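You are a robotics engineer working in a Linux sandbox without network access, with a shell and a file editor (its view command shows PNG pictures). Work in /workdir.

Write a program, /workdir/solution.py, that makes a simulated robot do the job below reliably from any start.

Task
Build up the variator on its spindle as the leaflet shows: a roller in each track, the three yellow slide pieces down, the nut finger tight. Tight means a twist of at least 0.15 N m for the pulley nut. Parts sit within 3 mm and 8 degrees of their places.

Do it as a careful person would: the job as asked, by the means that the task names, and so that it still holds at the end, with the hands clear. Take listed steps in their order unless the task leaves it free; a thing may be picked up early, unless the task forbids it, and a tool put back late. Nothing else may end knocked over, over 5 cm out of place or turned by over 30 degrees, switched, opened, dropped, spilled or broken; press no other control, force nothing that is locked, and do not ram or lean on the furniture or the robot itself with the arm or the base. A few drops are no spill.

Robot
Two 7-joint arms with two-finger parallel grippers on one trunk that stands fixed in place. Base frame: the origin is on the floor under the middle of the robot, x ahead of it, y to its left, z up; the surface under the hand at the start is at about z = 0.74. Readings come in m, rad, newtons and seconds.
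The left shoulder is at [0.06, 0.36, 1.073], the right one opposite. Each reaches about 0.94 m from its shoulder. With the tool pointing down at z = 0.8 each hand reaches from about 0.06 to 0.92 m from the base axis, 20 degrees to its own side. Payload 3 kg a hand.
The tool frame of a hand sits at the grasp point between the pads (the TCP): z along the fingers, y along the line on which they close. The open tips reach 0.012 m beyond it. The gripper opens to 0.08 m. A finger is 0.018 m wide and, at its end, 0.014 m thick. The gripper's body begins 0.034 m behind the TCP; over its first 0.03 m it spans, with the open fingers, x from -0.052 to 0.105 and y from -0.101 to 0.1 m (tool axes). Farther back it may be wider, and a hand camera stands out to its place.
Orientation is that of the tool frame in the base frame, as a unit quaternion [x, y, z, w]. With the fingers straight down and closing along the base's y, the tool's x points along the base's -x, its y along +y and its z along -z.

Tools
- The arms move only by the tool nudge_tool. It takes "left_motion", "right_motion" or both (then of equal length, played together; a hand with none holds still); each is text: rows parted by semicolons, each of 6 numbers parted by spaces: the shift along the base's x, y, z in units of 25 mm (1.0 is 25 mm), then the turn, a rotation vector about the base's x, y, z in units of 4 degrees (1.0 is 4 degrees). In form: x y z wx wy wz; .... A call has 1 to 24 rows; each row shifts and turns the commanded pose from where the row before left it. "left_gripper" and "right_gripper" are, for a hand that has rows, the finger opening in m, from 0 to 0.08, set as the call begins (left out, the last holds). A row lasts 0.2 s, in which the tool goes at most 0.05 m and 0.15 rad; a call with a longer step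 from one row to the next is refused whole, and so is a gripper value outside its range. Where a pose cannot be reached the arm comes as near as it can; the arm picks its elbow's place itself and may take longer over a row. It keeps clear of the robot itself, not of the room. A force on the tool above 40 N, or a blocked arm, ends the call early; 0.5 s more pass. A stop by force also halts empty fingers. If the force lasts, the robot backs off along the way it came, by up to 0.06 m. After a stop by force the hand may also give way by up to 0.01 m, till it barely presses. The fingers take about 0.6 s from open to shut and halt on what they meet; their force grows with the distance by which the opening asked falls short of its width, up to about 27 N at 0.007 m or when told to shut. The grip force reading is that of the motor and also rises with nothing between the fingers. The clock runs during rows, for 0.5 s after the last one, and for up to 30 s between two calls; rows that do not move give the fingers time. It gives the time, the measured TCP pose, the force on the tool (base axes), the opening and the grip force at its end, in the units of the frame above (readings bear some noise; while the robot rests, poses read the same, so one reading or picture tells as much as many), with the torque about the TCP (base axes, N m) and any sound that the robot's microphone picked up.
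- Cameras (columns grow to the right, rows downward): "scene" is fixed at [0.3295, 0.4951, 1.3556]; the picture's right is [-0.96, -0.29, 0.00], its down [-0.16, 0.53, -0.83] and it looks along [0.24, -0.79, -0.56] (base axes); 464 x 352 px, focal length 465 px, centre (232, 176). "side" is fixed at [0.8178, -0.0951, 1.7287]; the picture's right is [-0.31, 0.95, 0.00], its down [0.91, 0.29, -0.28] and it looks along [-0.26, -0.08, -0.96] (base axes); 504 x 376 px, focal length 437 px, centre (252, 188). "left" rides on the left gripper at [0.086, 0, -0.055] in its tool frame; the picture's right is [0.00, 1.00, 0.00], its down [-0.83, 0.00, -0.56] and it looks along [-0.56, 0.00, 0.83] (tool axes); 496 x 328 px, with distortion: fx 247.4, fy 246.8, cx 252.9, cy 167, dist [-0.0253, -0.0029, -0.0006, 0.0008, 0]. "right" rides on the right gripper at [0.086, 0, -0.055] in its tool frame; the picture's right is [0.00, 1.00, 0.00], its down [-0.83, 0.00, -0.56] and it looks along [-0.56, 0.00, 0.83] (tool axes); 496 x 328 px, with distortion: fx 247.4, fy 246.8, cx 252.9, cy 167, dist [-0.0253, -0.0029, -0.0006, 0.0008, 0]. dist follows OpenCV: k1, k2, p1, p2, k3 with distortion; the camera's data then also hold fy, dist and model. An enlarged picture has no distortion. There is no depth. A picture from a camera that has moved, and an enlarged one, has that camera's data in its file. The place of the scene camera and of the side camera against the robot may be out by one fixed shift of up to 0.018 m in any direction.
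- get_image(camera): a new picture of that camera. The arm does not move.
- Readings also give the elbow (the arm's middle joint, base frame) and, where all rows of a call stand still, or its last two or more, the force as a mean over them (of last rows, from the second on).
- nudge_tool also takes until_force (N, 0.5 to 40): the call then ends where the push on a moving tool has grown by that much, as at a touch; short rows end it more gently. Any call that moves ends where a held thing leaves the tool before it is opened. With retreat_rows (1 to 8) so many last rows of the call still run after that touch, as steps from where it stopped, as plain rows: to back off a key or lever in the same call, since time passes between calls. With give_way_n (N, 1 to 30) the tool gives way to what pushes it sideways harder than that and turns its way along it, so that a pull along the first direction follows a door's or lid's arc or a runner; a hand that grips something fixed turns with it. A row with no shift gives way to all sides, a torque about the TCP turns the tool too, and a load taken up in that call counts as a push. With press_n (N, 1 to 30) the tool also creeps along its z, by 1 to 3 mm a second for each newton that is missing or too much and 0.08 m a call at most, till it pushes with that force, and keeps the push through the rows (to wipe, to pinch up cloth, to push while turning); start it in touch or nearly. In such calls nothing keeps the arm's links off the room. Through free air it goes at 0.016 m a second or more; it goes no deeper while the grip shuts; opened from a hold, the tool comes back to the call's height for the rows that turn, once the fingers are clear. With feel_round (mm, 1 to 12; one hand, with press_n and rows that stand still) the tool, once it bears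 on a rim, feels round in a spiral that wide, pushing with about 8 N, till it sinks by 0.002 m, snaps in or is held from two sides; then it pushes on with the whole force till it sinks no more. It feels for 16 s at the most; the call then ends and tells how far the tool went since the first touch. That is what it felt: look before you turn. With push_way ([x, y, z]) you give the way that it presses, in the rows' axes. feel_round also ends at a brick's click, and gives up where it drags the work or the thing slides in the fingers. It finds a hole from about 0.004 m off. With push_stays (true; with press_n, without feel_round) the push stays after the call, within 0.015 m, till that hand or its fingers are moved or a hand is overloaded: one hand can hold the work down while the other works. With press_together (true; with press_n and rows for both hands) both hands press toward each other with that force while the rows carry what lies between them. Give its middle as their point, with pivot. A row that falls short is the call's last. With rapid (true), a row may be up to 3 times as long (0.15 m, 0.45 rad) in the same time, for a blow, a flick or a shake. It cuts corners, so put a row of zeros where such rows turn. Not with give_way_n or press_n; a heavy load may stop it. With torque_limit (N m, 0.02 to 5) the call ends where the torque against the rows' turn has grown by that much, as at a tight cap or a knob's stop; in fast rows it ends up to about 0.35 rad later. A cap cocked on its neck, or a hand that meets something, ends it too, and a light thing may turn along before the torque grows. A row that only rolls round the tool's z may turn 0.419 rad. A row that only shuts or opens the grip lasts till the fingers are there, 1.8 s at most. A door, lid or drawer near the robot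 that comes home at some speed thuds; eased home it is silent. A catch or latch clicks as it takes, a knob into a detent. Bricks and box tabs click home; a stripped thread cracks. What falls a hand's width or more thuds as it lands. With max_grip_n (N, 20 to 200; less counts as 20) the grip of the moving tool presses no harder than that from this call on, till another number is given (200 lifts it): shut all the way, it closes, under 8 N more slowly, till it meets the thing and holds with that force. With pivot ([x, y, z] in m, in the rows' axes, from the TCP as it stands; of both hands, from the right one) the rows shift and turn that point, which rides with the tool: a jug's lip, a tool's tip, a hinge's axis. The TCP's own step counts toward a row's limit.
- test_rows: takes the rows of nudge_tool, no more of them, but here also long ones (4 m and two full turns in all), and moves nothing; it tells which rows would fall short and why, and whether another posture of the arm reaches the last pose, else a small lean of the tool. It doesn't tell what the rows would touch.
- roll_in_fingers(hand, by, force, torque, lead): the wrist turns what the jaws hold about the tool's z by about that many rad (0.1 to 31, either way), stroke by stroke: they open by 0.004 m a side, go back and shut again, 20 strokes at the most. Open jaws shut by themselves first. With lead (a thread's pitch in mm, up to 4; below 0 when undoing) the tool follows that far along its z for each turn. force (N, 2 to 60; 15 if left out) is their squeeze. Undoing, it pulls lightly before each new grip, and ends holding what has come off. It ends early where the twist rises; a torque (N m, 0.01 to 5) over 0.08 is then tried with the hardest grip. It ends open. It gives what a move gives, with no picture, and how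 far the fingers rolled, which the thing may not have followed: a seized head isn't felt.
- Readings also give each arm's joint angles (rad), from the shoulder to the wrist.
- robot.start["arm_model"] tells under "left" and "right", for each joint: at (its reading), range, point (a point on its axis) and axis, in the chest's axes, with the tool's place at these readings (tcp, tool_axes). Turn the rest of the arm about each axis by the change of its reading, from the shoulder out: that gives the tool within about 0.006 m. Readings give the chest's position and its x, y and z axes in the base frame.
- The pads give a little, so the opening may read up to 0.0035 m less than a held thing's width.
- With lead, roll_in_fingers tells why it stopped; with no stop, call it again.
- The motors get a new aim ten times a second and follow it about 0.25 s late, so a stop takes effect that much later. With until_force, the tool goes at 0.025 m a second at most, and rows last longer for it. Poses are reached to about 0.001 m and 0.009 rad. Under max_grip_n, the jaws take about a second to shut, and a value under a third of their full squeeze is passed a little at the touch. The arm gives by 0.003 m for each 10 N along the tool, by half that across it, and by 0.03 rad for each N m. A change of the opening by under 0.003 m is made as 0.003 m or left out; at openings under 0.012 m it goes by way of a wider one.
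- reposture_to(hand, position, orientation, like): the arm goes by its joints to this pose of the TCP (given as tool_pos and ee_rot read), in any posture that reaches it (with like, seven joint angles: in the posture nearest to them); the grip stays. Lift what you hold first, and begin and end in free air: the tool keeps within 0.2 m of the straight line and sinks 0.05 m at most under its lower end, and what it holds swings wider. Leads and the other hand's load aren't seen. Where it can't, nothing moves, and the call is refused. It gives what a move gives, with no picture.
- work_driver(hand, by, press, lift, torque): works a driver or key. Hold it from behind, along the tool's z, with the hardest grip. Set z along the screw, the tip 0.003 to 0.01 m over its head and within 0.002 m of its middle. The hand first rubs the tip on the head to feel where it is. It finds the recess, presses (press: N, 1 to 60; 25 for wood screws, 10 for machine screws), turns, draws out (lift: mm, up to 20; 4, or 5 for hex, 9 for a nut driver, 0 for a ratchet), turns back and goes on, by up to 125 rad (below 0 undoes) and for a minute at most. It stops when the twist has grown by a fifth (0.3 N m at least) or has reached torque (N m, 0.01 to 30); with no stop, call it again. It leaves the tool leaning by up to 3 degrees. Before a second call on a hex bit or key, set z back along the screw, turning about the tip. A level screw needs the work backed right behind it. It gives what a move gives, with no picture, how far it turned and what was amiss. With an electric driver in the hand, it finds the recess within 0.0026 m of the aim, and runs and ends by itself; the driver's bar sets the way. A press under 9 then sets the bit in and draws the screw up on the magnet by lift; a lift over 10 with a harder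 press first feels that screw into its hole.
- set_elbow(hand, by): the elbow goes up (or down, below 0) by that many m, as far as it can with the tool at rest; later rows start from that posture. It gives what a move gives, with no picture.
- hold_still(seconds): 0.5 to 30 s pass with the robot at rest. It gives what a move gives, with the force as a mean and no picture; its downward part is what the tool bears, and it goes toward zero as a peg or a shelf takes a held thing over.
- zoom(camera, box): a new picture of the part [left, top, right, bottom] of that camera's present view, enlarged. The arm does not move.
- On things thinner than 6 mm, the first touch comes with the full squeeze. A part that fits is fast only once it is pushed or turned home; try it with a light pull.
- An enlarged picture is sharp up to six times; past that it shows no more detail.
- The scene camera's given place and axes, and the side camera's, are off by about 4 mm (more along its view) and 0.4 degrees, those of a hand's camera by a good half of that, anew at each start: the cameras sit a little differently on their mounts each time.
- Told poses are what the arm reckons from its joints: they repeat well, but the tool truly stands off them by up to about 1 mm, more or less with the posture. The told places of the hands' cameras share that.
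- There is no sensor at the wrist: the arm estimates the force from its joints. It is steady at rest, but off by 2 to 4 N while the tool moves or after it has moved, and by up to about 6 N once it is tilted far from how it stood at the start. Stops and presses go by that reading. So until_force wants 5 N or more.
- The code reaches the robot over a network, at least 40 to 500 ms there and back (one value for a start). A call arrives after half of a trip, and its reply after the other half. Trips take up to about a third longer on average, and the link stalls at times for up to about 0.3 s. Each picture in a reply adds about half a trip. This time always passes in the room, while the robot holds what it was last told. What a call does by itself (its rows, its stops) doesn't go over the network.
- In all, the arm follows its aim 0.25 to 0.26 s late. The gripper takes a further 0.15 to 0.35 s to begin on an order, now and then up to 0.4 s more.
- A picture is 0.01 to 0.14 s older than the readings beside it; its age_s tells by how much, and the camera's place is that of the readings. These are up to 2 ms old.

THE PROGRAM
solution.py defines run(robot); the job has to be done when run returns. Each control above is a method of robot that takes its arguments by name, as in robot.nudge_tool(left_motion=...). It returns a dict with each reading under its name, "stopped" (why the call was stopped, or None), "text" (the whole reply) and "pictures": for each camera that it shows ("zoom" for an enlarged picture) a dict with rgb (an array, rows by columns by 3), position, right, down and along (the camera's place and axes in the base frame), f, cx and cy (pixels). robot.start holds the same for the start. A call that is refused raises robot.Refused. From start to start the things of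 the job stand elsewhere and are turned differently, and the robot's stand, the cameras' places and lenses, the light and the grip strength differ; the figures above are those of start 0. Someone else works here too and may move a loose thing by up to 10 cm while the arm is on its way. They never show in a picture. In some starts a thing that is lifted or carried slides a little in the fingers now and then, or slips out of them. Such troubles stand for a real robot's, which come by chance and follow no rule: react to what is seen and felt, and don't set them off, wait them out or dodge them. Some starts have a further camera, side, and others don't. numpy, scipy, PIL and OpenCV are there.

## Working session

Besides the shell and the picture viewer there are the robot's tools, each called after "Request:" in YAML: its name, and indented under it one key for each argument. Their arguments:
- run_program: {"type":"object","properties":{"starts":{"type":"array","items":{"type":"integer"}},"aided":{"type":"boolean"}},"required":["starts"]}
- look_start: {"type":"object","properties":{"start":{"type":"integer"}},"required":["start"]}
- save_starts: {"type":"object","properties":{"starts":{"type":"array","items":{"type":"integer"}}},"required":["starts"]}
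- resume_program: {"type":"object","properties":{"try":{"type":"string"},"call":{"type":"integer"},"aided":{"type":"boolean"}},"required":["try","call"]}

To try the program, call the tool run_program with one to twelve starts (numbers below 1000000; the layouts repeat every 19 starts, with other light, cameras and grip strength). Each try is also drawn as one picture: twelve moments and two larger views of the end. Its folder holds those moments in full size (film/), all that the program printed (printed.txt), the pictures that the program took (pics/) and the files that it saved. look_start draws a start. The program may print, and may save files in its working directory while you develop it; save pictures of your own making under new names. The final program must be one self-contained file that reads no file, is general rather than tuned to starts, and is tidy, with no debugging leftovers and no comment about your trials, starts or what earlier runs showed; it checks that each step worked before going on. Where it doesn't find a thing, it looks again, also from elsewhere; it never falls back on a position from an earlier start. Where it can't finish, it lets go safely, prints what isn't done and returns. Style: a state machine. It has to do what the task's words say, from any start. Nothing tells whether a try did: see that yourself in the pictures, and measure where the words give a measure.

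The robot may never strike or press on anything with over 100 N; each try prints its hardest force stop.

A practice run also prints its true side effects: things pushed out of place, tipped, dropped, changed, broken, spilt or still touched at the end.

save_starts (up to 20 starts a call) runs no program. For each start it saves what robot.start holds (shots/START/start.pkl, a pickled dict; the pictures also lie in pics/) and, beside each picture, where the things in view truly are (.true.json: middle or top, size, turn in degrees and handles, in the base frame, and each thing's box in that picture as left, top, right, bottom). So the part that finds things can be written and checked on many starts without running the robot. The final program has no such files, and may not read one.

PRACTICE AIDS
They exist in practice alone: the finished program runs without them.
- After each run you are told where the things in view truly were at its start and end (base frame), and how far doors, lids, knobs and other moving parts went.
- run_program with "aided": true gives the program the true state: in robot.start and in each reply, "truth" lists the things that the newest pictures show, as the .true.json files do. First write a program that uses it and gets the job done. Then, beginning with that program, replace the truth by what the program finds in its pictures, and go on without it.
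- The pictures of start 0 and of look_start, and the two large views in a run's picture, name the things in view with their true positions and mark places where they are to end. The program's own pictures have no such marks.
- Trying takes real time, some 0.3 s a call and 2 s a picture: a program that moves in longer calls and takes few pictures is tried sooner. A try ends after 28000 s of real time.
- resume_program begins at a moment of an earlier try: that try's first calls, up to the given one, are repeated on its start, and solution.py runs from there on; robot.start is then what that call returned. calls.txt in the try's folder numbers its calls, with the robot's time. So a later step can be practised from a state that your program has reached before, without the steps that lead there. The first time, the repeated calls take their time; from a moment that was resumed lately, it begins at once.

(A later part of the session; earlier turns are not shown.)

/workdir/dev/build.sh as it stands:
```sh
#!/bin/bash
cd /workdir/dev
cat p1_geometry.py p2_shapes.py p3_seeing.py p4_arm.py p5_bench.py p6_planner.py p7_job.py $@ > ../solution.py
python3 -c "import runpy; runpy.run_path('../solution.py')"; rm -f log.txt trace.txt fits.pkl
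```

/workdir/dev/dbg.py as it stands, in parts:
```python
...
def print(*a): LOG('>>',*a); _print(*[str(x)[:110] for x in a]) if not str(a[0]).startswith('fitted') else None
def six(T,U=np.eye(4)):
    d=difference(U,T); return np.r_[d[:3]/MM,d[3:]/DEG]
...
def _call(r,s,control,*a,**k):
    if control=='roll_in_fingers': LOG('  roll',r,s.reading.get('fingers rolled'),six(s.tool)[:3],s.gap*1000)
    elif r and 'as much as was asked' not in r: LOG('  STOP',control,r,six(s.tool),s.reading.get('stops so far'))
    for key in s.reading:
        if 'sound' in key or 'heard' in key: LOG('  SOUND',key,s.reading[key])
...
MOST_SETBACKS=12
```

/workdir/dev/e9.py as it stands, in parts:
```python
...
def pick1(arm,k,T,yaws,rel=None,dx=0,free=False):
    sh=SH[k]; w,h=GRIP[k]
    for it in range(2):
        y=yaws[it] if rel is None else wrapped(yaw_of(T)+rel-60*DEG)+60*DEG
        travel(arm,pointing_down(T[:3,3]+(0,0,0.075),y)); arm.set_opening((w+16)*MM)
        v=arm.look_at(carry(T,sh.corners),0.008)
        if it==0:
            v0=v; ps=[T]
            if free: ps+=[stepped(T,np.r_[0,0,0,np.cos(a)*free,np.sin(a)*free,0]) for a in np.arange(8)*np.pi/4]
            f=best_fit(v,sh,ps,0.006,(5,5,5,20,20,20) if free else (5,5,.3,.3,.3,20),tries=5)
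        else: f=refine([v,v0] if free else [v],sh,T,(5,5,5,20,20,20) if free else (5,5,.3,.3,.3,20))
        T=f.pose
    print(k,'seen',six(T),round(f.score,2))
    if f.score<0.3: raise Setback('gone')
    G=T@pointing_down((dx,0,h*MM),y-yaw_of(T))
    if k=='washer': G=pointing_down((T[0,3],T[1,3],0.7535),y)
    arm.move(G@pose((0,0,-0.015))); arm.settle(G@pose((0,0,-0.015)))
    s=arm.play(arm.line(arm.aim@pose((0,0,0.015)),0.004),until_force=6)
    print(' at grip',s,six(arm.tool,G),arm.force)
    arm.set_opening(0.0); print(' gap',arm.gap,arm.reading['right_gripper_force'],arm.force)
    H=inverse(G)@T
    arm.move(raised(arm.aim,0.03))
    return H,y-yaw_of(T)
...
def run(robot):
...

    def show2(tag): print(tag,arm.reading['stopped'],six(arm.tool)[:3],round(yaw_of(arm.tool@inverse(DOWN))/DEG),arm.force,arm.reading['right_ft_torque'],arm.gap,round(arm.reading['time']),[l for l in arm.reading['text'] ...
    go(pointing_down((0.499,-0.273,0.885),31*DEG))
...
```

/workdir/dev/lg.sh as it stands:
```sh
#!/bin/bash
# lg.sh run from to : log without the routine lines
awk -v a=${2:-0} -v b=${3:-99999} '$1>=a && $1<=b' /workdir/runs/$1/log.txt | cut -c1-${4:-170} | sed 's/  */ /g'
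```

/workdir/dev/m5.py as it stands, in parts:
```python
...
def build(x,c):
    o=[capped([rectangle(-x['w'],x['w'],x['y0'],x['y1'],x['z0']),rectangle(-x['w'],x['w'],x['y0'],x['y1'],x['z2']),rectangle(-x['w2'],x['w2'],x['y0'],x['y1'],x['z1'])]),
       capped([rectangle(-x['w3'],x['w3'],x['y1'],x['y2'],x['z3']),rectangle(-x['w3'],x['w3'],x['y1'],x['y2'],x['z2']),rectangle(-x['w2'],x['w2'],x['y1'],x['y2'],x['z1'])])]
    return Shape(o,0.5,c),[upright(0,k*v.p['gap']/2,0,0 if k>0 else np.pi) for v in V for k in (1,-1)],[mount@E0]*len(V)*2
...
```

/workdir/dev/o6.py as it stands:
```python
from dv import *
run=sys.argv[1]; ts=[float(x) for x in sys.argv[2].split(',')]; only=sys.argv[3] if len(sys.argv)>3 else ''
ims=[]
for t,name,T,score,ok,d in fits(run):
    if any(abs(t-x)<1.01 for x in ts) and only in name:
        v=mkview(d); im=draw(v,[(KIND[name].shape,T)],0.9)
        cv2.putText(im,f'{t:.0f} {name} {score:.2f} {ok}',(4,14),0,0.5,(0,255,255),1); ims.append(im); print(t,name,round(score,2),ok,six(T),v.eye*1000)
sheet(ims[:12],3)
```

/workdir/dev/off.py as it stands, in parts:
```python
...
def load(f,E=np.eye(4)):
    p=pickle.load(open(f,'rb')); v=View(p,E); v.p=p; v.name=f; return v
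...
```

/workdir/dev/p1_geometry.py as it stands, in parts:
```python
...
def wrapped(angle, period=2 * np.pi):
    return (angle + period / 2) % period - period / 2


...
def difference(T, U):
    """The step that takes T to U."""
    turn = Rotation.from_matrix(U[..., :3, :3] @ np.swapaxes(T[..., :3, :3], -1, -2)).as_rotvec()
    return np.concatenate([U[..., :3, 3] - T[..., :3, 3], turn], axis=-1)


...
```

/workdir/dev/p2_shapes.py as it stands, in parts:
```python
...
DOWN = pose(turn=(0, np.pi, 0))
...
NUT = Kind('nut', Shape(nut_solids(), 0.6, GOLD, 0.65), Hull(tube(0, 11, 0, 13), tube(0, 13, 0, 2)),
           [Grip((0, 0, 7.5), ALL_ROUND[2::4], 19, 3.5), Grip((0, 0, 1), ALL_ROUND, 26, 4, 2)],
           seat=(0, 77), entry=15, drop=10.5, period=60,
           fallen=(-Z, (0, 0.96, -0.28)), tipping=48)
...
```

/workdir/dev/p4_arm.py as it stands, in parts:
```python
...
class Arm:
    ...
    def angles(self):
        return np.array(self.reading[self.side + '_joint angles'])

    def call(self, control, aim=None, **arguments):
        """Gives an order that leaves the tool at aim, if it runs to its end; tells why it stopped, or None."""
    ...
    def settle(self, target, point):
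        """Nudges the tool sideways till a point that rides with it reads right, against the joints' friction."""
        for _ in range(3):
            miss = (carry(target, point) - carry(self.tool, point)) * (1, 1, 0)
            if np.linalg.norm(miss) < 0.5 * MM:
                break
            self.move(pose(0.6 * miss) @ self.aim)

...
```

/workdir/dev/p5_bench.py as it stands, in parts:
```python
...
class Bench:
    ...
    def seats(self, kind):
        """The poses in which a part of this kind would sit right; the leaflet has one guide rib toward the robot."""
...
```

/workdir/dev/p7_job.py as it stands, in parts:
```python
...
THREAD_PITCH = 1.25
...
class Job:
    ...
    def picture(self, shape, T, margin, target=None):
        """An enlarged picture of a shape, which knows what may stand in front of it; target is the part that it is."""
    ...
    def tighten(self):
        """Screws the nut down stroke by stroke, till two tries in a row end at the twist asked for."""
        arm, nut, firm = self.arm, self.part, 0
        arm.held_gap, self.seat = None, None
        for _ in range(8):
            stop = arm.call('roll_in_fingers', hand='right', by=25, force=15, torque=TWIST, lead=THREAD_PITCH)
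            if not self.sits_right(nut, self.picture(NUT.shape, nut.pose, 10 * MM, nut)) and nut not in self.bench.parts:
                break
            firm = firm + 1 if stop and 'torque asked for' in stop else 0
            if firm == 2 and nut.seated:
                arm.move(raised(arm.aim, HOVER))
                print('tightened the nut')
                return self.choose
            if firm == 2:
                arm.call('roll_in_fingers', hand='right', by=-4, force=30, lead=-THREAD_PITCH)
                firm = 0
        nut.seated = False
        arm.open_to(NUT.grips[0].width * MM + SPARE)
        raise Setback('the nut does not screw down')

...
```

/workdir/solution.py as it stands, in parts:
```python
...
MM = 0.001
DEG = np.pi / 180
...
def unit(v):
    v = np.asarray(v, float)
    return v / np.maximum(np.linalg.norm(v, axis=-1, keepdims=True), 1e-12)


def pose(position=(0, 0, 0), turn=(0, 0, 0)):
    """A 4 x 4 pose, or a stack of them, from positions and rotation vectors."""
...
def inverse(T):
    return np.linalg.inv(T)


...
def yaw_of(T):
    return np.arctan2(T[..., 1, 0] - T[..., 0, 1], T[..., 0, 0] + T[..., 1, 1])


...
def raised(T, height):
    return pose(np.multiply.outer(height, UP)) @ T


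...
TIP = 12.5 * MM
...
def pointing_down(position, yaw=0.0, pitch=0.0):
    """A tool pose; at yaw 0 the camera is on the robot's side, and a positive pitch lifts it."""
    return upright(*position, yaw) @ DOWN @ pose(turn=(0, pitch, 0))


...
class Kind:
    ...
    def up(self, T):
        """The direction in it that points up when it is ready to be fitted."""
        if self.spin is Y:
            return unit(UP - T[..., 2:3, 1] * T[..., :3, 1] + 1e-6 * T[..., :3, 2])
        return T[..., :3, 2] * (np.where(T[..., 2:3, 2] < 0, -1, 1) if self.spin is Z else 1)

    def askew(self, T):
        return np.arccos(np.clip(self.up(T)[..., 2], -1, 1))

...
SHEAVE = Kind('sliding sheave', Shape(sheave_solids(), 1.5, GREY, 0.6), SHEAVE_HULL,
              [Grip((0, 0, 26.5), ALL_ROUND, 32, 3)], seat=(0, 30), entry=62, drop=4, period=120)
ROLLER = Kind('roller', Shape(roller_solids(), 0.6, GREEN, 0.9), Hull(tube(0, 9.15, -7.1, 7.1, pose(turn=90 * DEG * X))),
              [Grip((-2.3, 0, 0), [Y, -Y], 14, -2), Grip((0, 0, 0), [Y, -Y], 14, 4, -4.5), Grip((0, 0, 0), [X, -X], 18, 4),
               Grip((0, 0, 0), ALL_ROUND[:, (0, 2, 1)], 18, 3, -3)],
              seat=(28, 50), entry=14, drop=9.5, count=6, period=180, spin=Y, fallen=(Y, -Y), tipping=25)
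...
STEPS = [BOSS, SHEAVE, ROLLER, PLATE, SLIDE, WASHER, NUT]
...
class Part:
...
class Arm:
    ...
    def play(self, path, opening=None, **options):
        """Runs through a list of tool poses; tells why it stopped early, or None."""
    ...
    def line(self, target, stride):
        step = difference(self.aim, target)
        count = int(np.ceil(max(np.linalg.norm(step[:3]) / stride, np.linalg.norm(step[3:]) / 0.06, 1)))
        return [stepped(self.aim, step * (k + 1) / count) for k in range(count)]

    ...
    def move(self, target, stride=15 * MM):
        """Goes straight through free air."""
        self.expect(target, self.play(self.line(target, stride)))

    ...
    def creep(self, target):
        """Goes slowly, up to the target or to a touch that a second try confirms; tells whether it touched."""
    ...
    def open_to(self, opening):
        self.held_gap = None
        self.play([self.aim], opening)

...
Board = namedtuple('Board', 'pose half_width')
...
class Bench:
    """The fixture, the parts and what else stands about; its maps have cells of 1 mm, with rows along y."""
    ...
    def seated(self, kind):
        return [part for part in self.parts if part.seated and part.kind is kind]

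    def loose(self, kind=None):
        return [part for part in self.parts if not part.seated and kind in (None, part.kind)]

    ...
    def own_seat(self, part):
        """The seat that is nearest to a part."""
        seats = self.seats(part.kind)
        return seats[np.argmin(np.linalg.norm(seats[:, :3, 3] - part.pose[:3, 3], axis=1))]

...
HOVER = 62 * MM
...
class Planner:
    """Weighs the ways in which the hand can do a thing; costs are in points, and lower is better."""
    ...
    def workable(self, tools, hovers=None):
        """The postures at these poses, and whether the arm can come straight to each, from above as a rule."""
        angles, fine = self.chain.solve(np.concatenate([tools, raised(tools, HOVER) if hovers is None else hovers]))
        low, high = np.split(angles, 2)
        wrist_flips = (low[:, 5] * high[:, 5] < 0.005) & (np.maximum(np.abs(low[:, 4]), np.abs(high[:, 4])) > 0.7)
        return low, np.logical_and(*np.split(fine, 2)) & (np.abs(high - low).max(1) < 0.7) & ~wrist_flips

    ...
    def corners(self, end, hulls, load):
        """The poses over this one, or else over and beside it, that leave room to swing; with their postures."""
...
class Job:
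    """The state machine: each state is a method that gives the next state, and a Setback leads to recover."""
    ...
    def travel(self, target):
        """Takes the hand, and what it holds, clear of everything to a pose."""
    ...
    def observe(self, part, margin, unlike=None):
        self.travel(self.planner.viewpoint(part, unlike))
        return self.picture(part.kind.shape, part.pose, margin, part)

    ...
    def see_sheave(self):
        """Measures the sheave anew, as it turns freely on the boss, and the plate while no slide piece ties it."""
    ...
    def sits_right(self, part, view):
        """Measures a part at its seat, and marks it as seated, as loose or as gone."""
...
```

```bash
cd /workdir/dev; ./lg.sh 029_start8 170 9999 200 | tail -75
```

```text
 230 61 sheave 0.66 [-0.3 0.3 59.3] []
 230 62 sits roller True 0.75 [-0.3 0.5 0.2 0.1 -0. ]
 230 62 >> fitted the roller
 230 62 choose approach ('roller', 4, 'direct', [754.0, -343.0, 764.0], 'yaw', 166, 'lean', 0)
 236 62 looks roller 0.74 True
 236 62 approach take [ 755.1 -342.8 749.6 -0.1 0. 165.7] True ('roller', 0, 'direct', [753.0, -342.0, 764.0], 'yaw', 166, 'lean', 0)
 243 62 in hand True 0.84 [-0.1 -0.2 -0.1 -0.2 0. -0.2]
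 244 62 taken 12.9
 250 63 in hand True 0.75 [-0. -0. -0.1 -0.1 -0. 0.1]
 250 64 sheave 0.58 [-0.4 -0.1 59.3] []
 260 64 creep True [ 0.1 0. 10.2 -0.2 -0.2 0.3] [-1.9 -0.2 2.3]
 263 64 let go at [-0.3 -0.5 6.7 0. 0.3 0.3]
 263 64 sheave 0.57 [-0.3 -0.3 61.7] []
 263 65 sits roller True 0.8 [-1.2 0.4 0.2 0.1 -0.1]
 263 65 >> fitted the roller
 263 65 choose approach ('roller', 14, 'direct', [615.0, -208.0, 761.0], 'yaw', 90, 'lean', 30)
 270 66 looks roller 0.66 True
 270 66 approach take [ 613.7 -216.8 749.6 -0.1 0.1 90.3] True ('roller', 9, 'direct', [614.0, -208.0, 761.0], 'yaw', 90, 'lean', 30)
 278 66 in hand True 0.8 [0. 0. 0. 0. 0. 0.]
 280 66 taken 12.9
 288 66 in hand True 0.83 [-0.4 -0. -0.4 0.3 0. -0.5]
 288 67 sheave 0.55 [-0.5 -0.1 61.8] []
 295 67 creep True [ 0.5 -0.1 4. 0.3 0. 0.1] [-0.2 1.4 0.4]
 298 67 let go at [-0.1 -0.2 0.9 0.2 -0.1 0.1]
 298 68 sheave 0.59 [-0.2 -0. 62.4] []
 298 68 sits roller True 0.82 [-1. -0.1 0.3 0.2 0. ]
 298 68 >> fitted the roller
 298 68 choose approach ('roller', 22, 'direct', [486.0, -363.0, 756.0], 'yaw', 134, 'lean', 10)
 302 69 looks roller 0.71 True
 302 69 approach approach [ 488.1 -365.2 749.6 0. -0. 134. ] True ('roller', 7, 'direct', [485.0, -362.0, 763.0], 'yaw', 134, 'lean', 10)
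 304 69 looks roller 0.71 True
 304 69 approach take [ 488.4 -365. 749.6 0.1 -0. 133.9] True ('roller', 9, 'direct', [485.0, -362.0, 763.0], 'yaw', 134, 'lean', 10)
 313 69 in hand True 0.82 [-0.2 -0.3 -0.3 0. 0. -0.2]
 315 69 taken 12.9
 322 70 in hand True 0.74 [-0.2 -0.1 -0.2 0.4 0. -0.1]
 322 71 sheave 0.6 [-0.2 0.1 62.5] []
 329 71 creep True [ 0.8 -0.2 9.9 0.1 0.1 -0. ] [-2.8 0.2 0.8]
 332 71 let go at [-0.4 0. 5.9 0.1 0.1 -0. ]
 332 72 sheave 0.58 [ 0.2 -0.3 64. ] []
 332 72 sits roller False 0.33 [ 1.3 -3. 5.2 17.2 3.4]
 332 72 >> check: the roller does not sit right
 336 72 choose press_home 
 344 72 creep True [ 0.2 -0.2 4.6 -0.3 -0.5 0.1] [-1.7 -0.3 1.6]
 346 73 sheave 0.59 [ 0.4 -0. 64.1] []
 346 73 sits roller False 0.46 [ 0.3 -2.5 3.1 19.6 2.9]
 346 73 >> check: the roller does not sit right
 349 73 choose press_home 
 357 73 creep True [ 0.8 -0.4 4.8 -0.2 -0. -0.1] [-0.7 1.2 1.9]
 358 74 sheave 0.59 [ 0.3 0.1 64.4] []
 358 75 sits roller False 0.45 [ 0.7 -2.5 4.1 17.3 0.8]
 358 75 >> check: the roller does not sit right
 362 75 choose approach ('roller', 51, 'fetch', [530.0, -260.0, 759.0], 'yaw', -170, 'lean', 5)
 365 75 looks roller 0.53 True
 365 76 approach take [ 529.6 -259.7 749.6 0.1 -0.1 100.2] True ('roller', 48, 'fetch', [529.0, -260.0, 760.0], 'yaw', -170, 'lean', 5)
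 372 76 in hand True 0.62 [-0.3 -0.2 -0.4 -0. -0. 0.3]
 374 76 taken 16.7
 376 76 in hand True 0.61 [-0.2 -0.3 -0.3 -0. -0.1 0.1]
 381 76 creep True [-0.1 0. 3.6 -0.1 -0.1 0.1] [-1.1 -0.2 0.8]
 385 76 let go at [-0.5 -0. 0.2 -0.1 -0.1 -0. ]
 385 76 >> set the roller aside
 385 76 choose approach ('roller', 11, 'direct', [481.0, -257.0, 762.0], 'yaw', 105, 'lean', 20)
 389 77 looks roller 0.67 True
 389 77 approach take [ 483.4 -263.5 749.6 0. -0. 104.7] True ('roller', 7, 'direct', [482.0, -257.0, 762.0], 'yaw', 105, 'lean', 20)
 395 77 in hand True 0.78 [-0.5 -0.3 -0.6 0.1 0. 0. ]
 397 77 taken 12.9
 404 77 in hand True 0.8 [-0.5 0. -0.6 0.1 -0. -0.2]
 404 78 sheave 0.55 [ 0.1 0.3 64.4] []
 411 78 creep True [ 0.3 0.2 9.1 0. -0.2 -0.1] [-0.7 0.3 0.1]
 414 78 let go at [-0.2 0. 6.3 0.2 0.2 -0. ]
 414 79 sheave 0.61 [ 0.6 0.4 63.8] []
 414 79 sits roller True 0.77 [-1.6 0.2 0.1 0. -0.1]
 414 79 >> fitted the roller
 414 80 >> the roller cannot be taken
 414 80 choose give_up 
 419 80 >> not fitted: roller, ramp plate, slide piece, washer, nut
```

```bash
cd /workdir/dev; python3 o6.py 029_start8 322,332,346,358,414; grep -n " 32[0-9]\.\| 33[0-9]\.\| 41[0-9]\." ../runs/029_start8/calls.txt | tr '\n' ';'
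```

```text
322.0 roller fit 0.74 True [ 633.6 -311.1  825.6    0.5   -0.2  -87.4] [ 636.1 -391.8  894.5]
322.0 sliding sheave fit 0.6 True [ 632.8 -283.9  770.4   -0.     0.    62.6] [ 636.1 -391.8  894.6]
332.2 sliding sheave fit 0.58 True [ 633.1 -284.2  770.4   -0.     0.    64. ] [ 636.2 -391.9  926.6]
332.2 roller fit 0.33 True [ 632.2 -313.7  795.6   13.4  -13.2  -81.8] [ 636.2 -392.   926.6]
345.6 sliding sheave fit 0.59 True [ 633.3 -284.   770.4   -0.     0.    64.2] [ 639.2 -391.3  930.5]
345.6 roller fit 0.46 True [ 632.9 -312.4  793.6   15.3  -14.9  -82. ] [ 639.2 -391.4  930.4]
358.3 sliding sheave fit 0.59 True [ 633.3 -283.9  770.4   -0.     0.    64.5] [ 639.6 -391.   930.7]
358.3 roller fit 0.45 True [ 633.  -312.7  794.5   13.8  -13.   -83.9] [ 639.6 -391.1  930.8]
414.3 sliding sheave fit 0.61 True [ 633.5 -283.5  770.4   -0.     0.    63.9] [ 536.  -235.7  927.7]
414.3 roller fit 0.77 True [ 609.7 -272.1  790.5    0.    -0.   153.7] [ 536.  -235.7  927.8]
249:249 322.0 s nudge_tool;250:250 322.2 s zoom;251:251 322.6 s zoom;252:252 324.4 s nudge_tool;253:253 326.1 s nudge_tool;254:254 327.9 s nudge_tool;255:255 329.1 s nudge_tool;256:256 330.6 s nudge_tool;257:257 332.2 s nudge_tool;258:258 332.4 s zoom;259:259 332.7 s zoom;260:260 336.1 s nudge_tool;261:261 337.1 s reposture_to;262:262 338.2 s nudge_tool;305:305 410.2 s nudge_tool;306:306 411.4 s nudge_tool;307:307 412.7 s nudge_tool;308:308 414.3 s nudge_tool;309:309 414.5 s zoom;310:310 414.7 s zoom;311:311 418.8 s reposture_to;312:312 419.0 s zoom;
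```

View /tmp/m.png

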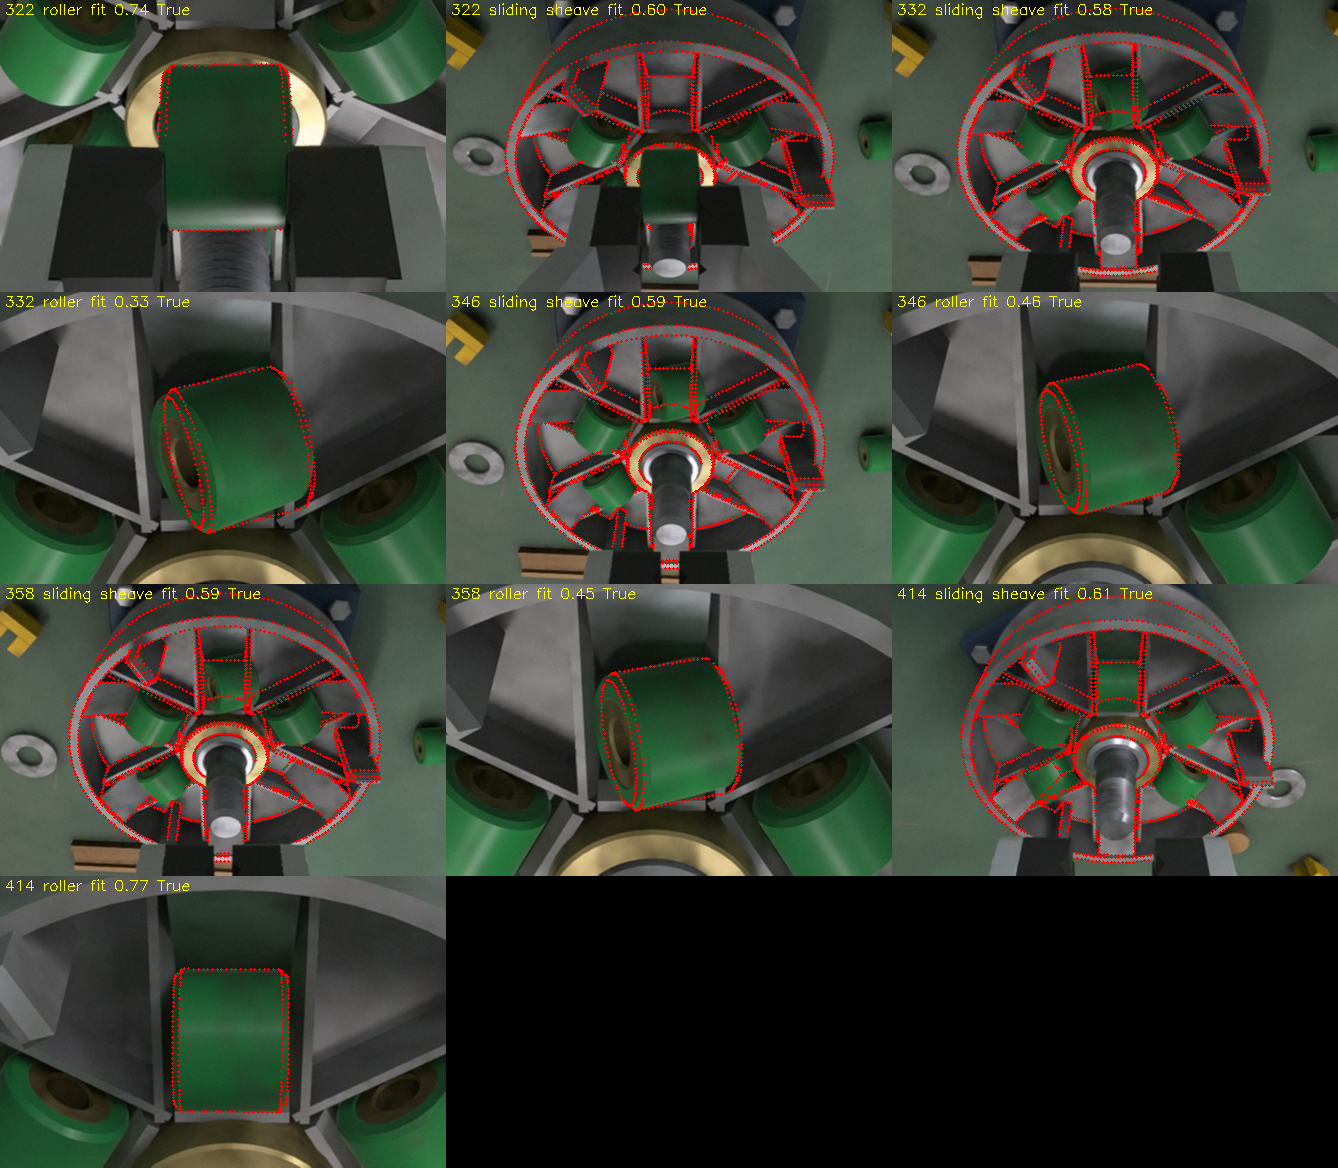

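```bash
cd /workdir/dev; awk '$1>=322 && $1<=359' ../runs/029_start8/trace.txt | cut -c1-130 | sed 's/  */ /g'; grep -h "let go at" -A2 ../runs/029_*/log.txt | grep -B2 "sits roller" | grep -v "sheave\|^--" | sed 's/  */ /g' | awk '{printf "%s | ", $0; if (NR%2==0) print ""}' | cut -c1-150
```

```text
 322.0 r nudge tool [ 633.6 -310.5 840.5] yaw 93 aim-tool [ 0.3 0.2 0.6 -0.1 0.1 0. ] F [-1.8 0.2 -0.7] gap 12.9 q [0.07, 0.
 324.4 r nudge tool [ 633.9 -310.6 840.8] yaw 93 aim-tool [ 0.1 0.2 0.3 0.2 -0.2 -0. ] F [-1.9 -0.3 -0.8] gap 12.9 q [0.08, 0.
 326.1 r nudge tool [ 634.3 -310.4 822. ] yaw 93 aim-tool [-0.3 -0. -0.2 0.2 -0.2 -0. ] F [-2.3 0.8 0. ] gap 12.9 q [0.08, 0.
 327.9 r nudge tool [ 634.8 -310.7 811.6] yaw 92 aim-tool [0. 0. 0. 0. 0. 0.] F [-3.7 -1. 1.7] gap 12.9 q [0.07, 0.51, 0.01, 2.
 329.1 r nudge tool [ 634.8 -310.6 811.7] yaw 92 aim-tool [0. 0. 0. 0. 0. 0.] F [-2.8 0.2 0.8] gap 12.9 q [0.07, 0.51, 0.02, 2.
 330.6 r nudge tool [ 633.7 -310.4 811.6] yaw 92 aim-tool [ 1.1 -0.2 0.1 0. 0. 0. ] F [-2.5 0.1 -0.2] gap 16.8 q [0.07, 0.
 332.2 r nudge tool [ 633.6 -310.4 872.7] yaw 92 aim-tool [ 1.2 -0.2 1. 0. 0. 0. ] F [-1.3 -0.8 0.1] gap 16.8 q [0.06, 0.
 336.1 r nudge tool [ 633.6 -310.6 903. ] yaw 92 aim-tool [1.5 0. 0.7 0. 0. 0. ] F [-1.8 0. -0.8] gap 16.8 q [0.06, 0.32, 0.
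 337.1 r repos tool [ 635.1 -310.2 874.1] yaw 94 aim-tool [-0.2 0.4 0. 0.1 -0.2 -0.2] F [-2.2 1. 0. ] gap 16.8 q [0.05, 0.
 338.2 r nudge tool [ 635. -310.3 873.9] yaw 94 aim-tool [-0.1 0.5 0.2 0.1 -0.2 -0.2] F [-2.2 0.9 -0.1] gap 3.7 q [0.05, 0.3
 342.5 r nudge tool [ 635.7 -309.9 815. ] yaw 94 aim-tool [0. 0. 0. 0. 0. 0.] F [-1.6 -0.3 1.3] gap 3.7 q [0.05, 0.5, 0.04, 2.1,
 343.9 r nudge tool [ 635.1 -310. 814.7] yaw 94 aim-tool [0. 0. 0. 0. 0. 0.] F [-1.7 -0.3 1.6] gap 3.7 q [0.05, 0.5, 0.03, 2.12
 345.6 r nudge tool [ 634.6 -310.1 875.9] yaw 94 aim-tool [ 0.5 0.1 0.8 -0.2 -0.4 0. ] F [-0.6 -0.4 -0.7] gap 3.7 q [0.04, 0.3
 349.2 r nudge tool [ 634.8 -309.9 906.1] yaw 94 aim-tool [ 0. 0.1 0.6 -0.2 -0.4 0. ] F [-1.4 0.5 0.1] gap 3.7 q [0.04, 0.3
 350.2 r repos tool [ 634.9 -309.9 873.4] yaw 94 aim-tool [0.3 0.3 0.7 0.2 0. 0.1] F [-1.7 0.2 -1.4] gap 3.7 q [0.08, 0.37, 0.0
 351.1 r nudge tool [ 635.1 -309.8 873.7] yaw 94 aim-tool [0.1 0.2 0.4 0.2 0. 0.1] F [-1.2 0. -1.2] gap 3.7 q [0.08, 0.37, 0.0
 355.2 r nudge tool [ 635.8 -309.6 814.8] yaw 94 aim-tool [0. 0. 0. 0. 0. 0.] F [-0.5 1.7 1.1] gap 3.7 q [0.07, 0.5, 0.01, 2.11
 356.7 r nudge tool [ 636. -310. 814.9] yaw 94 aim-tool [0. 0. 0. 0. 0. 0.] F [-0.7 1.2 1.9] gap 3.7 q [0.07, 0.5, 0.01, 2.11
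 358.3 r nudge tool [ 635. -309.9 876.7] yaw 94 aim-tool [ 1. -0.1 0.2 -0.1 0.1 -0. ] F [-0.9 0.2 -0.5] gap 3.7 q [0.06, 0.3
 169 37 let go at [-0.2 -0.4 -2.1 -0. -0.2 0.3] |  171 38 sits roller True 0.78 [ 0.1 0.3 -0.2 0.1 -0.2] | 
 201 40 let go at [-0.4 -0.2 6.4 -0.2 0.4 0.2] |  203 41 sits roller True 0.73 [ 0.9 -0.1 -0.4 0.1 0. ] | 
 233 43 let go at [-0.7 -0.1 6.2 0.3 -0. -0. ] |  234 44 sits roller True 0.78 [-0. -0.3 0.1 0.1 -0.1] | 
 261 46 let go at [-0.7 0.1 5.8 -0.2 0. -0. ] |  262 47 sits roller True 0.79 [ 1. 0.4 -0.2 0. 0. ] | 
 314 50 let go at [-0.4 -0.6 6.3 -0. 0. 0.1] |  314 52 sits roller True 0.79 [-0.6 -0.3 0.2 0. -0.3] | 
 368 55 let go at [-0.9 -0. 6.9 0.1 -0. 0.1] |  370 56 sits roller True 0.74 [ 1.1 -1.6 -0.8 0.1 -0.3] | 
 177 34 let go at [-0.3 0.2 -2.2 -0.2 0. 0.1] |  178 35 sits roller True 0.73 [ 1. 0.3 -0.2 0.2 -0.1] | 
 203 37 let go at [-0.2 -0.3 6.8 0.1 0.2 0. ] |  205 38 sits roller True 0.69 [ 0.1 -1. -0.5 0. -0.2] | 
 233 40 let go at [-0.3 -0.3 7.5 -0.1 0.2 0.1] |  235 41 sits roller True 0.7 [ 0.9 -0.3 -0.1 0.1 0.1] | 
 265 43 let go at [-1. -0.1 -3.1 -0.2 -0.4 0. ] |  265 44 sits roller True 0.76 [-0.4 0.1 -0.2 0.2 0.1] | 
 294 46 let go at [-0.9 0.2 7.6 0.2 -0.1 -0. ] |  294 47 sits roller True 0.84 [-1.3 0.4 0. 0. -0. ] | 
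 345 51 let go at [-0.3 -0.3 6.9 0.1 -0.4 -0. ] |  346 52 sits roller True 0.8 [ 0.9 0.4 -0.1 0. 0.5] | 
 138 33 let go at [-0.4 -0.5 0.3 -0.2 -0. 0.2] |  140 34 sits roller True 0.76 [-0.2 0.7 -0. 0.4 0.2] | 
 168 36 let go at [-0.8 0. 6.1 0.2 0.2 -0. ] |  170 37 sits roller True 0.75 [ 0.5 0.9 -0.2 0.1 -0. ] | 
 202 39 let go at [0.1 0.1 6.4 0.1 0.3 0.1] |  202 40 sits roller True 0.72 [-1.5 -0.4 -0. 0.9 -0.4] | 
 231 42 let go at [-0.5 -0.1 -1.5 0.1 0.2 -0.1] |  233 43 sits roller True 0.71 [-0.5 0.4 0. 0.3 -0.2] | 
 261 45 let go at [-0.9 -0.2 7.7 0.1 -0. 0.1] |  261 46 sits roller True 0.83 [-0.5 0.4 0.2 0.1 0.1] | 
 313 50 let go at [-0.1 0.1 6.7 -0.1 -0.1 0.3] |  314 51 sits roller True 0.76 [ 0.5 -0.1 0.1 0. -0.1] | 
 146 35 let go at [ 0. 0.2 -1.3 -0.1 0.2 0.2] |  147 36 sits roller True 0.67 [-0.1 -0. 0.4 0.6 -0.2] | 
 178 38 let go at [-0.5 0.1 5.2 0.1 0.5 -0.1] |  180 39 sits roller True 0.74 [ 1.2 0.1 -0.7 0.1 0. ] | 
 210 41 let go at [-0.3 0.1 4.2 0. 0.3 0.1] |  211 42 sits roller True 0.73 [ 0.8 0.6 -0.8 0.3 0. ] | 
 239 44 let go at [-0.1 -0.6 4.1 0.3 0.1 0.1] |  240 45 sits roller True 0.82 [ 0.7 0.1 -0.6 0.1 -0.1] | 
 290 48 let go at [-0.2 0.4 3.4 0.3 0.2 0.1] |  290 49 sits roller True 0.81 [-0.4 -0.4 0.2 0. -0. ] | 
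 346 52 let go at [-0.3 -0.2 4.9 0.2 -0.1 -0.1] |  346 53 sits roller True 0.77 [-0.5 0.2 -0. 0.2 -0.1] | 
 200 57 let go at [ 0.3 -0.7 -2.5 0.2 -0.2 0.1] |  201 59 sits roller True 0.72 [ 0.6 0.2 -0. 0.2 0.4] | 
 229 60 let go at [-0.4 -0.1 5.9 0.2 0.3 -0. ] |  230 62 sits roller True 0.75 [-0.3 0.5 0.2 0.1 -0. ] | 
 263 64 let go at [-0.3 -0.5 6.7 0. 0.3 0.3] |  263 65 sits roller True 0.8 [-1.2 0.4 0.2 0.1 -0.1] | 
 298 67 let go at [-0.1 -0.2 0.9 0.2 -0.1 0.1] |  298 68 sits roller True 0.82 [-1. -0.1 0.3 0.2 0. ] | 
 332 71 let go at [-0.4 0. 5.9 0.1 0.1 -0. ] |  332 72 sits roller False 0.33 [ 1.3 -3. 5.2 17.2 3.4] | 
 414 78 let go at [-0.2 0. 6.3 0.2 0.2 -0. ] |  414 79 sits roller True 0.77 [-1.6 0.2 0.1 0. -0.1] | 
 200 35 let go at [-0. 0.1 0.6 -0.1 -0.1 -0.1] |  201 36 sits roller True 0.7 [-0.1 0.1 0.4 0.2 0.1] | 
 231 38 let go at [-0.6 -0.1 7.7 -0.1 -0. -0.1] |  233 39 sits roller True 0.71 [ 0.5 0.1 0.4 0.2 -0.2] | 
 269 41 let go at [-0.1 0.5 0.3 -0.1 -0. 0.1] |  269 42 sits roller True 0.79 [-0.1 0.4 0.7 0. 0. ] | 
 299 44 let go at [-0.5 -0.3 7.1 -0.2 0.3 0.1] |  301 45 sits roller True 0.62 [ 0.6 -0.5 -0.2 0. -0.1] | 
 335 47 let go at [-0.4 -0.1 6.2 0. 0.3 0.1] |  337 49 sits roller True 0.67 [ 1.1 0.7 0.5 0.3 -0. ] | 
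 366 51 let go at [-0.3 -0.5 7.5 0.1 -0.1 0.1] |  366 52 sits roller True 0.74 [-1. -0.6 0.6 0. -0.1] | 
```

```bash
cd /workdir/dev; grep -n "sits roller\|>>\|press" ../runs/029_start3/log.txt | sed 's/  */ /g' | cut -c1-140 | head -40; cat e10.py | head -40
```

```text
43: 86 25 >> fitted the boss
53: 115 33 >> fitted the sliding sheave
63: 147 36 sits roller True 0.67 [-0.1 -0. 0.4 0.6 -0.2]
64: 147 36 >> fitted the roller
75: 180 39 sits roller True 0.74 [ 1.2 0.1 -0.7 0.1 0. ]
76: 180 39 >> fitted the roller
87: 211 42 sits roller True 0.73 [ 0.8 0.6 -0.8 0.3 0. ]
88: 211 42 >> fitted the roller
99: 240 45 sits roller True 0.82 [ 0.7 0.1 -0.6 0.1 -0.1]
100: 240 45 >> fitted the roller
109: 262 46 >> set the roller aside
120: 290 49 sits roller True 0.81 [-0.4 -0.4 0.2 0. -0. ]
121: 290 49 >> fitted the roller
129: 314 50 >> set the roller aside
140: 346 53 sits roller True 0.77 [-0.5 0.2 -0. 0.2 -0.1]
141: 346 53 >> fitted the roller
144: 346 55 sits roller True 0.72 [ 1.4 1.8 0.1 0.3 -0. ]
145: 351 55 sits roller True 0.72 [ 0.8 -0.7 0.1 0. -0.1]
146: 351 55 sits roller True 0.81 [-0.5 -0.9 -0.4 0.1 0. ]
147: 351 56 sits roller True 0.73 [ 0.7 1.5 -1.2 0.1 0.1]
148: 351 56 sits roller True 0.8 [-0. -1.3 -0.1 0.1 0.1]
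149: 351 57 sits roller False 0.7 [-1.5 -0.2 7.1 1.8 0.6]
150: 351 57 >> inspect: a roller no longer sits right
151: 355 57 choose press_home 
153: 363 58 sits roller True 0.78 [-0.6 0.3 -0.3 0.1 -0.1]
154: 363 58 >> fitted the roller
157: 363 59 sits roller True 0.71 [0.9 1.2 0.5 0. 0. ]
158: 368 60 sits roller True 0.74 [ 1.4 -0.6 0.3 0. 0.1]
159: 368 60 sits roller True 0.81 [-0.4 -0.7 -0.1 0.1 0. ]
160: 368 60 sits roller True 0.73 [ 0.8 1.5 -0.9 0.1 0.2]
161: 368 61 sits roller True 0.78 [-0.1 -1.3 -0. 0.1 0.1]
162: 368 61 sits roller True 0.71 [ 0.2 0.9 -0.2 0.1 -0. ]
172: 406 64 >> fitted the ramp plate
182: 432 67 >> fitted the slide piece
190: 455 69 >> set the slide piece aside
200: 481 72 >> fitted the slide piece
209: 507 74 >> set the slide piece aside
220: 534 76 >> set the slide piece aside
230: 561 78 >> fitted the slide piece
239: 597 80 >> fitted the washer

import pickle
def run(robot):
    left=Arm(robot,'left'); left.move(pointing_down((0.30,0.28,1.06)),0.04)
    arm=Arm(robot,'right'); arm.reading=left.reading
    arm.move(pointing_down((0.52,-0.24,1.04),0,10*DEG),0.04,opening=0.08)
    v=arm.look()
    rough=[slide_over(v,FIXTURE,upright(x,y,0.74),0.04) for x in np.arange(0.42,0.76,0.06) for y in np.arange(-0.38,-0.1,0.06)]
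    rough.sort(key=lambda f:-f.score)
    fits=[best_fit(arm.look_at(carry(f.pose,FIXTURE.corners),0.02),FIXTURE,[f.pose],0.012,(10,10,3,.1,.1,5)) for f in rough[:2]]
    F=max(fits,key=lambda f:f.score).pose
    print([round(f.score,2) for f in fits],F[:3,3].round(3))
    x0,y0=F[:2,3]; P=[]
    for k,(dx,pitch) in enumerate([(-0.08,15),(0.0,0)]):
        arm.move(pointing_down((x0+dx,y0-0.04,1.03),0,pitch*DEG),0.04)
        for i in range(2):
            for j in range(3):
                P.append(robot.zoom(camera='right',box=[j*149,i*103,j*149+198,i*103+131])['pictures']['zoom'])
    pickle.dump((F,P),open('tiles.pkl','wb'))
```

```bash
cd /workdir/dev; python3 o6.py 029_start3 346,351,363 roller
```

```text
346.0 roller fit 0.77 True [ 608.6 -221.7  790.9    0.1    0.2  151. ] [ 532.1 -183.8  927.3]
346.0 roller fit 0.72 True [ 635.2 -264.1  791.     0.3   -0.2  -89. ] [ 532.2 -183.7  927.2]
350.7 roller fit 0.72 True [ 657.7 -249.3  791.1   -0.     0.   -29. ] [ 636.1 -219.9  928.1]
350.7 roller fit 0.81 True [ 633.2 -207.2  790.5   -0.1   -0.1   91.1] [ 635.8 -219.5  927.8]
350.7 roller fit 0.73 True [ 609.  -250.9  789.8   -0.     0.1 -148.8] [ 635.7 -219.4  927.9]
350.7 roller fit 0.8 True [ 657.5 -221.4  790.9   -0.1   -0.    31.2] [ 635.7 -219.4  928. ]
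350.7 roller fit 0.7 True [ 609.8 -221.8  798.     0.6    2.3  151.7] [ 635.7 -219.4  927.9]
363.0 roller fit 0.78 True [ 608.4 -221.7  790.7    0.     0.2  151. ] [ 532.2 -184.3  928. ]
363.0 roller fit 0.71 True [ 634.4 -263.5  791.5   -0.     0.   -88.9] [ 532.4 -184.2  927.9]
```

View /tmp/m.png

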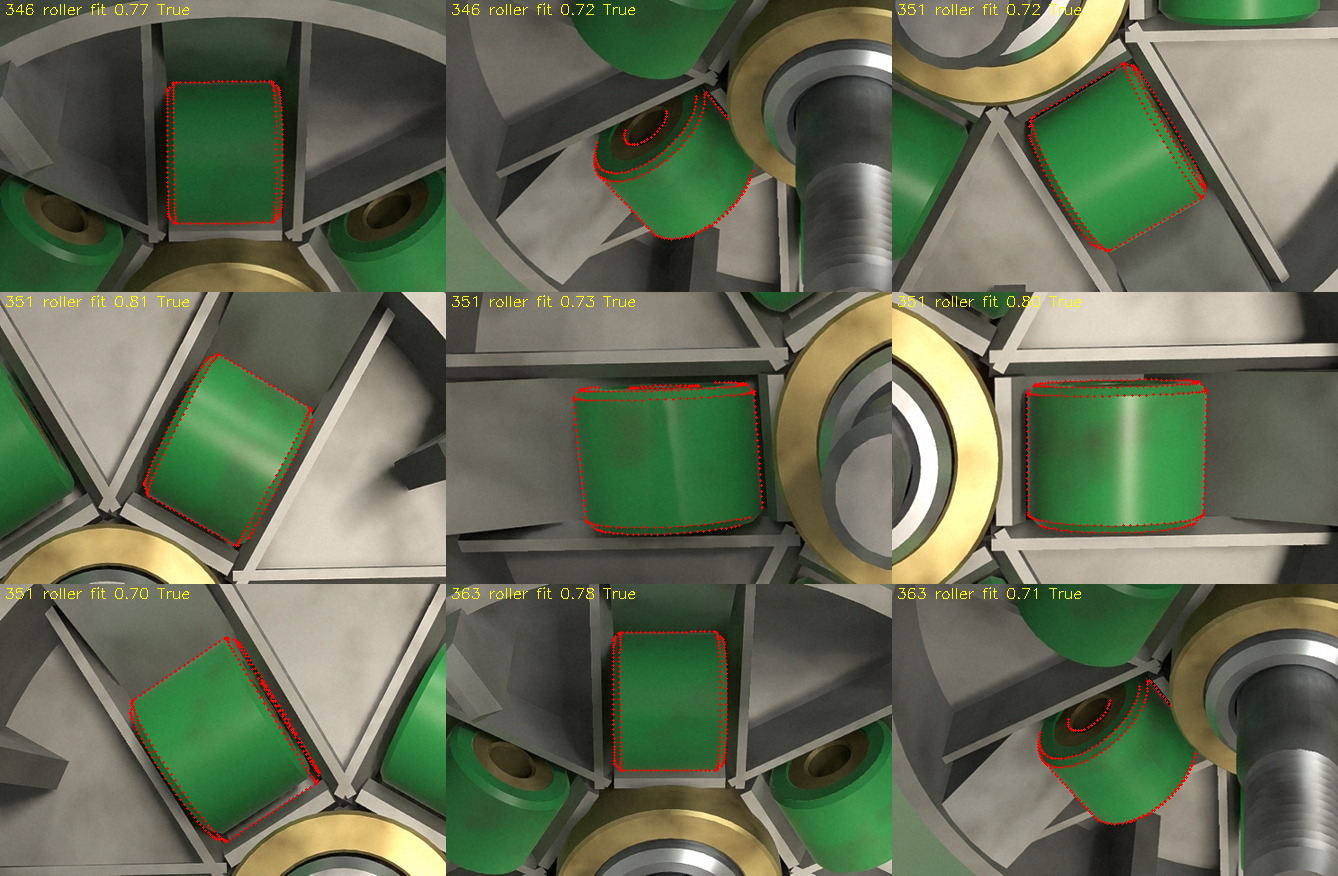

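```bash
cd /workdir/dev; cat > rs.py <<'EOF'
"""rs.py RUN PKL experiment.py : builds a solution that restores the job's state of an earlier try"""
import sys,pickle,zlib,base64,subprocess
run,name,exp=sys.argv[1:4]
d=pickle.load(open(f'/workdir/runs/{run}/{name}','rb'))
st=dict(d['start']); st['pictures']={k:v for k,v in st['pictures'].items() if k in('left','right')}; d['start']=st
blob=base64.b64encode(zlib.compress(pickle.dumps(d))).decode()
open('/tmp/rs_mid.py','w').write(f'''
import base64,zlib,types
_D=_pk.loads(zlib.decompress(base64.b64decode("{blob}")))
def restore(robot):
    d=_D; KIND={{k.name:k for k in STEPS}}
    j=Job(types.SimpleNamespace(start=d['start'])); a=j.arm; a.robot=j.other_arm.robot=robot
    a.reading=robot.hold_still(seconds=0.5); a.aim=a.tool; a.mount=d['mount']; a.mount_error=d['mount_error']; a.mat_tint=d['mat_tint']; j.calibrated=True
    b=j.bench=Bench(d['fixture']); b.parts=[Part(KIND[n],*r) for n,*r in d['parts']]; b.boards=[Board(*x) for x in d['boards']]
    b.wall,b.top,b.litter,b.free=d['wall'],d['top'],d['litter'].astype(float),d['free'].astype(float)
    j.planner=Planner(a,b); return j
def go(j,state,until=()):
    while state and state.__name__ not in until:
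        try: state=state()
        except Setback as s:
            print(f'{{state.__name__}}: {{s}}'); j.setbacks+=1; state=j.recover if j.setbacks<MOST_SETBACKS else j.give_up
''')
subprocess.run(['./build.sh','dbg.py','/tmp/rs_mid.py',exp])
EOF
cat > x1.py <<'EOF'
def run(robot):
    j=restore(robot); arm,b=j.arm,j.bench
    part=b.loose(ROLLER)[0]; j.part=part
    j.see_sheave()
    def look():
        r=j.sits_right(part,j.observe(part,10*MM)); print('sits',r,six(inverse(b.own_seat(part))@part.pose)[:3],round(ROLLER.askew(part.pose)/DEG,1),round(yaw_of(b.seated(SHEAVE)[0].pose)/DEG,1)); return r
    for k in range(3):
        if look(): break
        kind=ROLLER
        lean=unit(kind.up(part.pose)*(1,1,0))
        place = (kind.grips[0].centre[0] * MM, 0, kind.shape.corners[:, 2].max() + TIP)
        tools = b.own_seat(part) @ np.array([pointing_down(place, yaw) for yaw in (np.pi, 0)])
        tool = pose(lean*3*MM)@tools[np.argmax(j.planner.workable(tools)[1])]
        j.travel(raised(tool, HOVER)); arm.open_to(0)
        arm.creep(raised(tool, -2 * MM)); print('touch',six(arm.tool,tool))
        s=arm.play(arm.line(pose(-lean*6*MM)@arm.aim,1*MM),press_n=5); print('wiped',s,six(arm.tool,tool),arm.reading['right_force'])
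        arm.aim=arm.tool
        arm.move(raised(arm.aim, HOVER)); j.see_sheave()
    else: look()
EOF
python3 rs.py 029_start8 end.pkl x1.py; ls -la ../solution.py
```

```text
-rw-r--r-- 1 agent agent 1489980 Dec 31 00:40 ../solution.py
```

Request:
resume_program:
  try: "029_start8"
  call: 259

```text
start 8: the program ran to its end; ended at 348 s after 11 calls; force stops 0; side effects: none; picture: runs/030_start8/film.png
truly, at the start (base frame, m): pulley boss middle [0.756, -0.143, 0.755], turned -60.0 degrees; sliding sheave middle [0.67, -0.514, 0.76], turned 133.0 degrees; roller weight middle [0.53, -0.183, 0.749], turned 109.0 degrees; roller weight middle [0.45, -0.275, 0.749], turned 25.0 degrees; roller weight middle [0.614, -0.218, 0.749], turned 90.0 degrees; roller weight middle [0.756, -0.344, 0.749], turned -14.0 degrees; roller weight middle [0.489, -0.366, 0.749], turned 134.0 degrees; roller weight middle [0.531, -0.26, 0.749], turned -80.0 degrees; ramp plate middle [0.491, -0.537, 0.747], turned 70.0 degrees; slide piece middle [0.802, -0.236, 0.748], turned -153.0 degrees; slide piece middle [0.539, -0.329, 0.748], turned -21.0 degrees; slide piece middle [0.722, -0.309, 0.748], turned 48.0 degrees; pulley washer middle [0.731, -0.235, 0.741], turned -119.0 degrees; pulley nut middle [0.457, -0.171, 0.747], turned 145.0 degrees; steel plate middle [0.615, 0.017, 0.751], turned -90.0 degrees; steel plate middle [0.49, 0.017, 0.751], turned -90.0 degrees
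truly, at the end (base frame, m): pulley boss middle [0.634, -0.285, 0.785], turned -112.0 degrees; sliding sheave middle [0.634, -0.285, 0.79], turned 159.0 degrees; roller weight middle [0.629, -0.256, 0.79], turned 99.0 degrees; roller weight middle [0.656, -0.268, 0.79], turned 39.0 degrees; roller weight middle [0.612, -0.302, 0.79], turned 39.0 degrees; roller weight middle [0.66, -0.294, 0.79], turned -21.0 degrees; roller weight middle [0.639, -0.312, 0.79], turned 99.0 degrees; roller weight middle [0.531, -0.26, 0.749], turned -80.0 degrees; ramp plate middle [0.491, -0.537, 0.747], turned 70.0 degrees; slide piece middle [0.802, -0.236, 0.748], turned -153.0 degrees; slide piece middle [0.539, -0.329, 0.748], turned -21.0 degrees; slide piece middle [0.722, -0.309, 0.748], turned 48.0 degrees; pulley washer middle [0.731, -0.235, 0.741], turned -119.0 degrees; pulley nut middle [0.457, -0.171, 0.747], turned 145.0 degrees; leaflet middle [0.954, -0.352, 0.873], turned -86.0 degrees; steel plate middle [0.615, 0.017, 0.751], turned -90.0 degrees
sits False [ 0.6 -3.   4. ] 17.7 64.0
touch [ 0.   0.1 -0.6  0.2 -0.2 -0.1]
wiped None [ 4.6  0.5 -0.8  0.  -0.2 -0.1] [-5.2, -0.7, 4.0]
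sits True [ 0. -0.  0.] 0.0 68.8
```

```bash
cd /workdir/dev; cat > x2.py <<'EOF'
def run(robot):
    j=restore(robot); arm,b=j.arm,j.bench
    nut=b.loose(NUT)[0]; b.parts=[nut]; nut.pose=b.seats(NUT)[0]; j.part=nut
    def look():
        v=j.picture(NUT.shape,nut.pose,10*MM,nut); j.sits_right(nut,v); return round(wrapped(yaw_of(nut.pose),60*DEG)/DEG,1)
    tz=lambda:round(arm.reading['right_ft_torque'][2],3)
    print('start',look(),tz(),six(arm.tool)[:3])
    for k in range(3):
        s=arm.call('roll_in_fingers',hand='right',by=25,force=15,torque=0.08,lead=THREAD_PITCH); print(s,arm.reading.get('fingers rolled'),look(),tz(),round(arm.tool[2,3]*1000,1),arm.angles[6].round(2))
        if s: break
    seat=nut.pose
    for rep in range(2):
        tools=np.array([nut.pose@pointing_down((0,0,16.5*MM),y*DEG) for y in range(30,390,60)]); tools=pose(turn=(0,0,0))@tools
        tools=np.array([nut.pose@pointing_down((0,0,16.5*MM),y*DEG) for y in range(0,360,60)])
        t=tools[np.argmin(np.abs(difference(arm.tool,tools)[:,5]))]
        arm.move(t,3*MM); arm.settle(t,(0,0,0)); z0=tz(); arm.open_to(0); out=[('shut',round(arm.gap*1000,1),z0,tz(),arm.reading['right_gripper_force'])]
        y0=yaw_of(arm.tool@DOWN)
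        for k in range(12):
            arm.play([pose(arm.aim[:3,3],(0,0,-3*DEG))@pose(-arm.aim[:3,3])@arm.aim]); out.append((round(wrapped(yaw_of(arm.tool@DOWN)-y0)/DEG,1),tz(),round(arm.gap*1000,1)))
            if abs(tz()-z0)>(0.25 if rep else 0.18): break
        for o in range(0,len(out),4): print(str(out[o:o+4]).replace('np.float64',''))
        arm.open_to(29*MM); print('after',look(),tz())
EOF
python3 rs.py 029_start9 first.pkl x2.py
```

```text
(no output)
```

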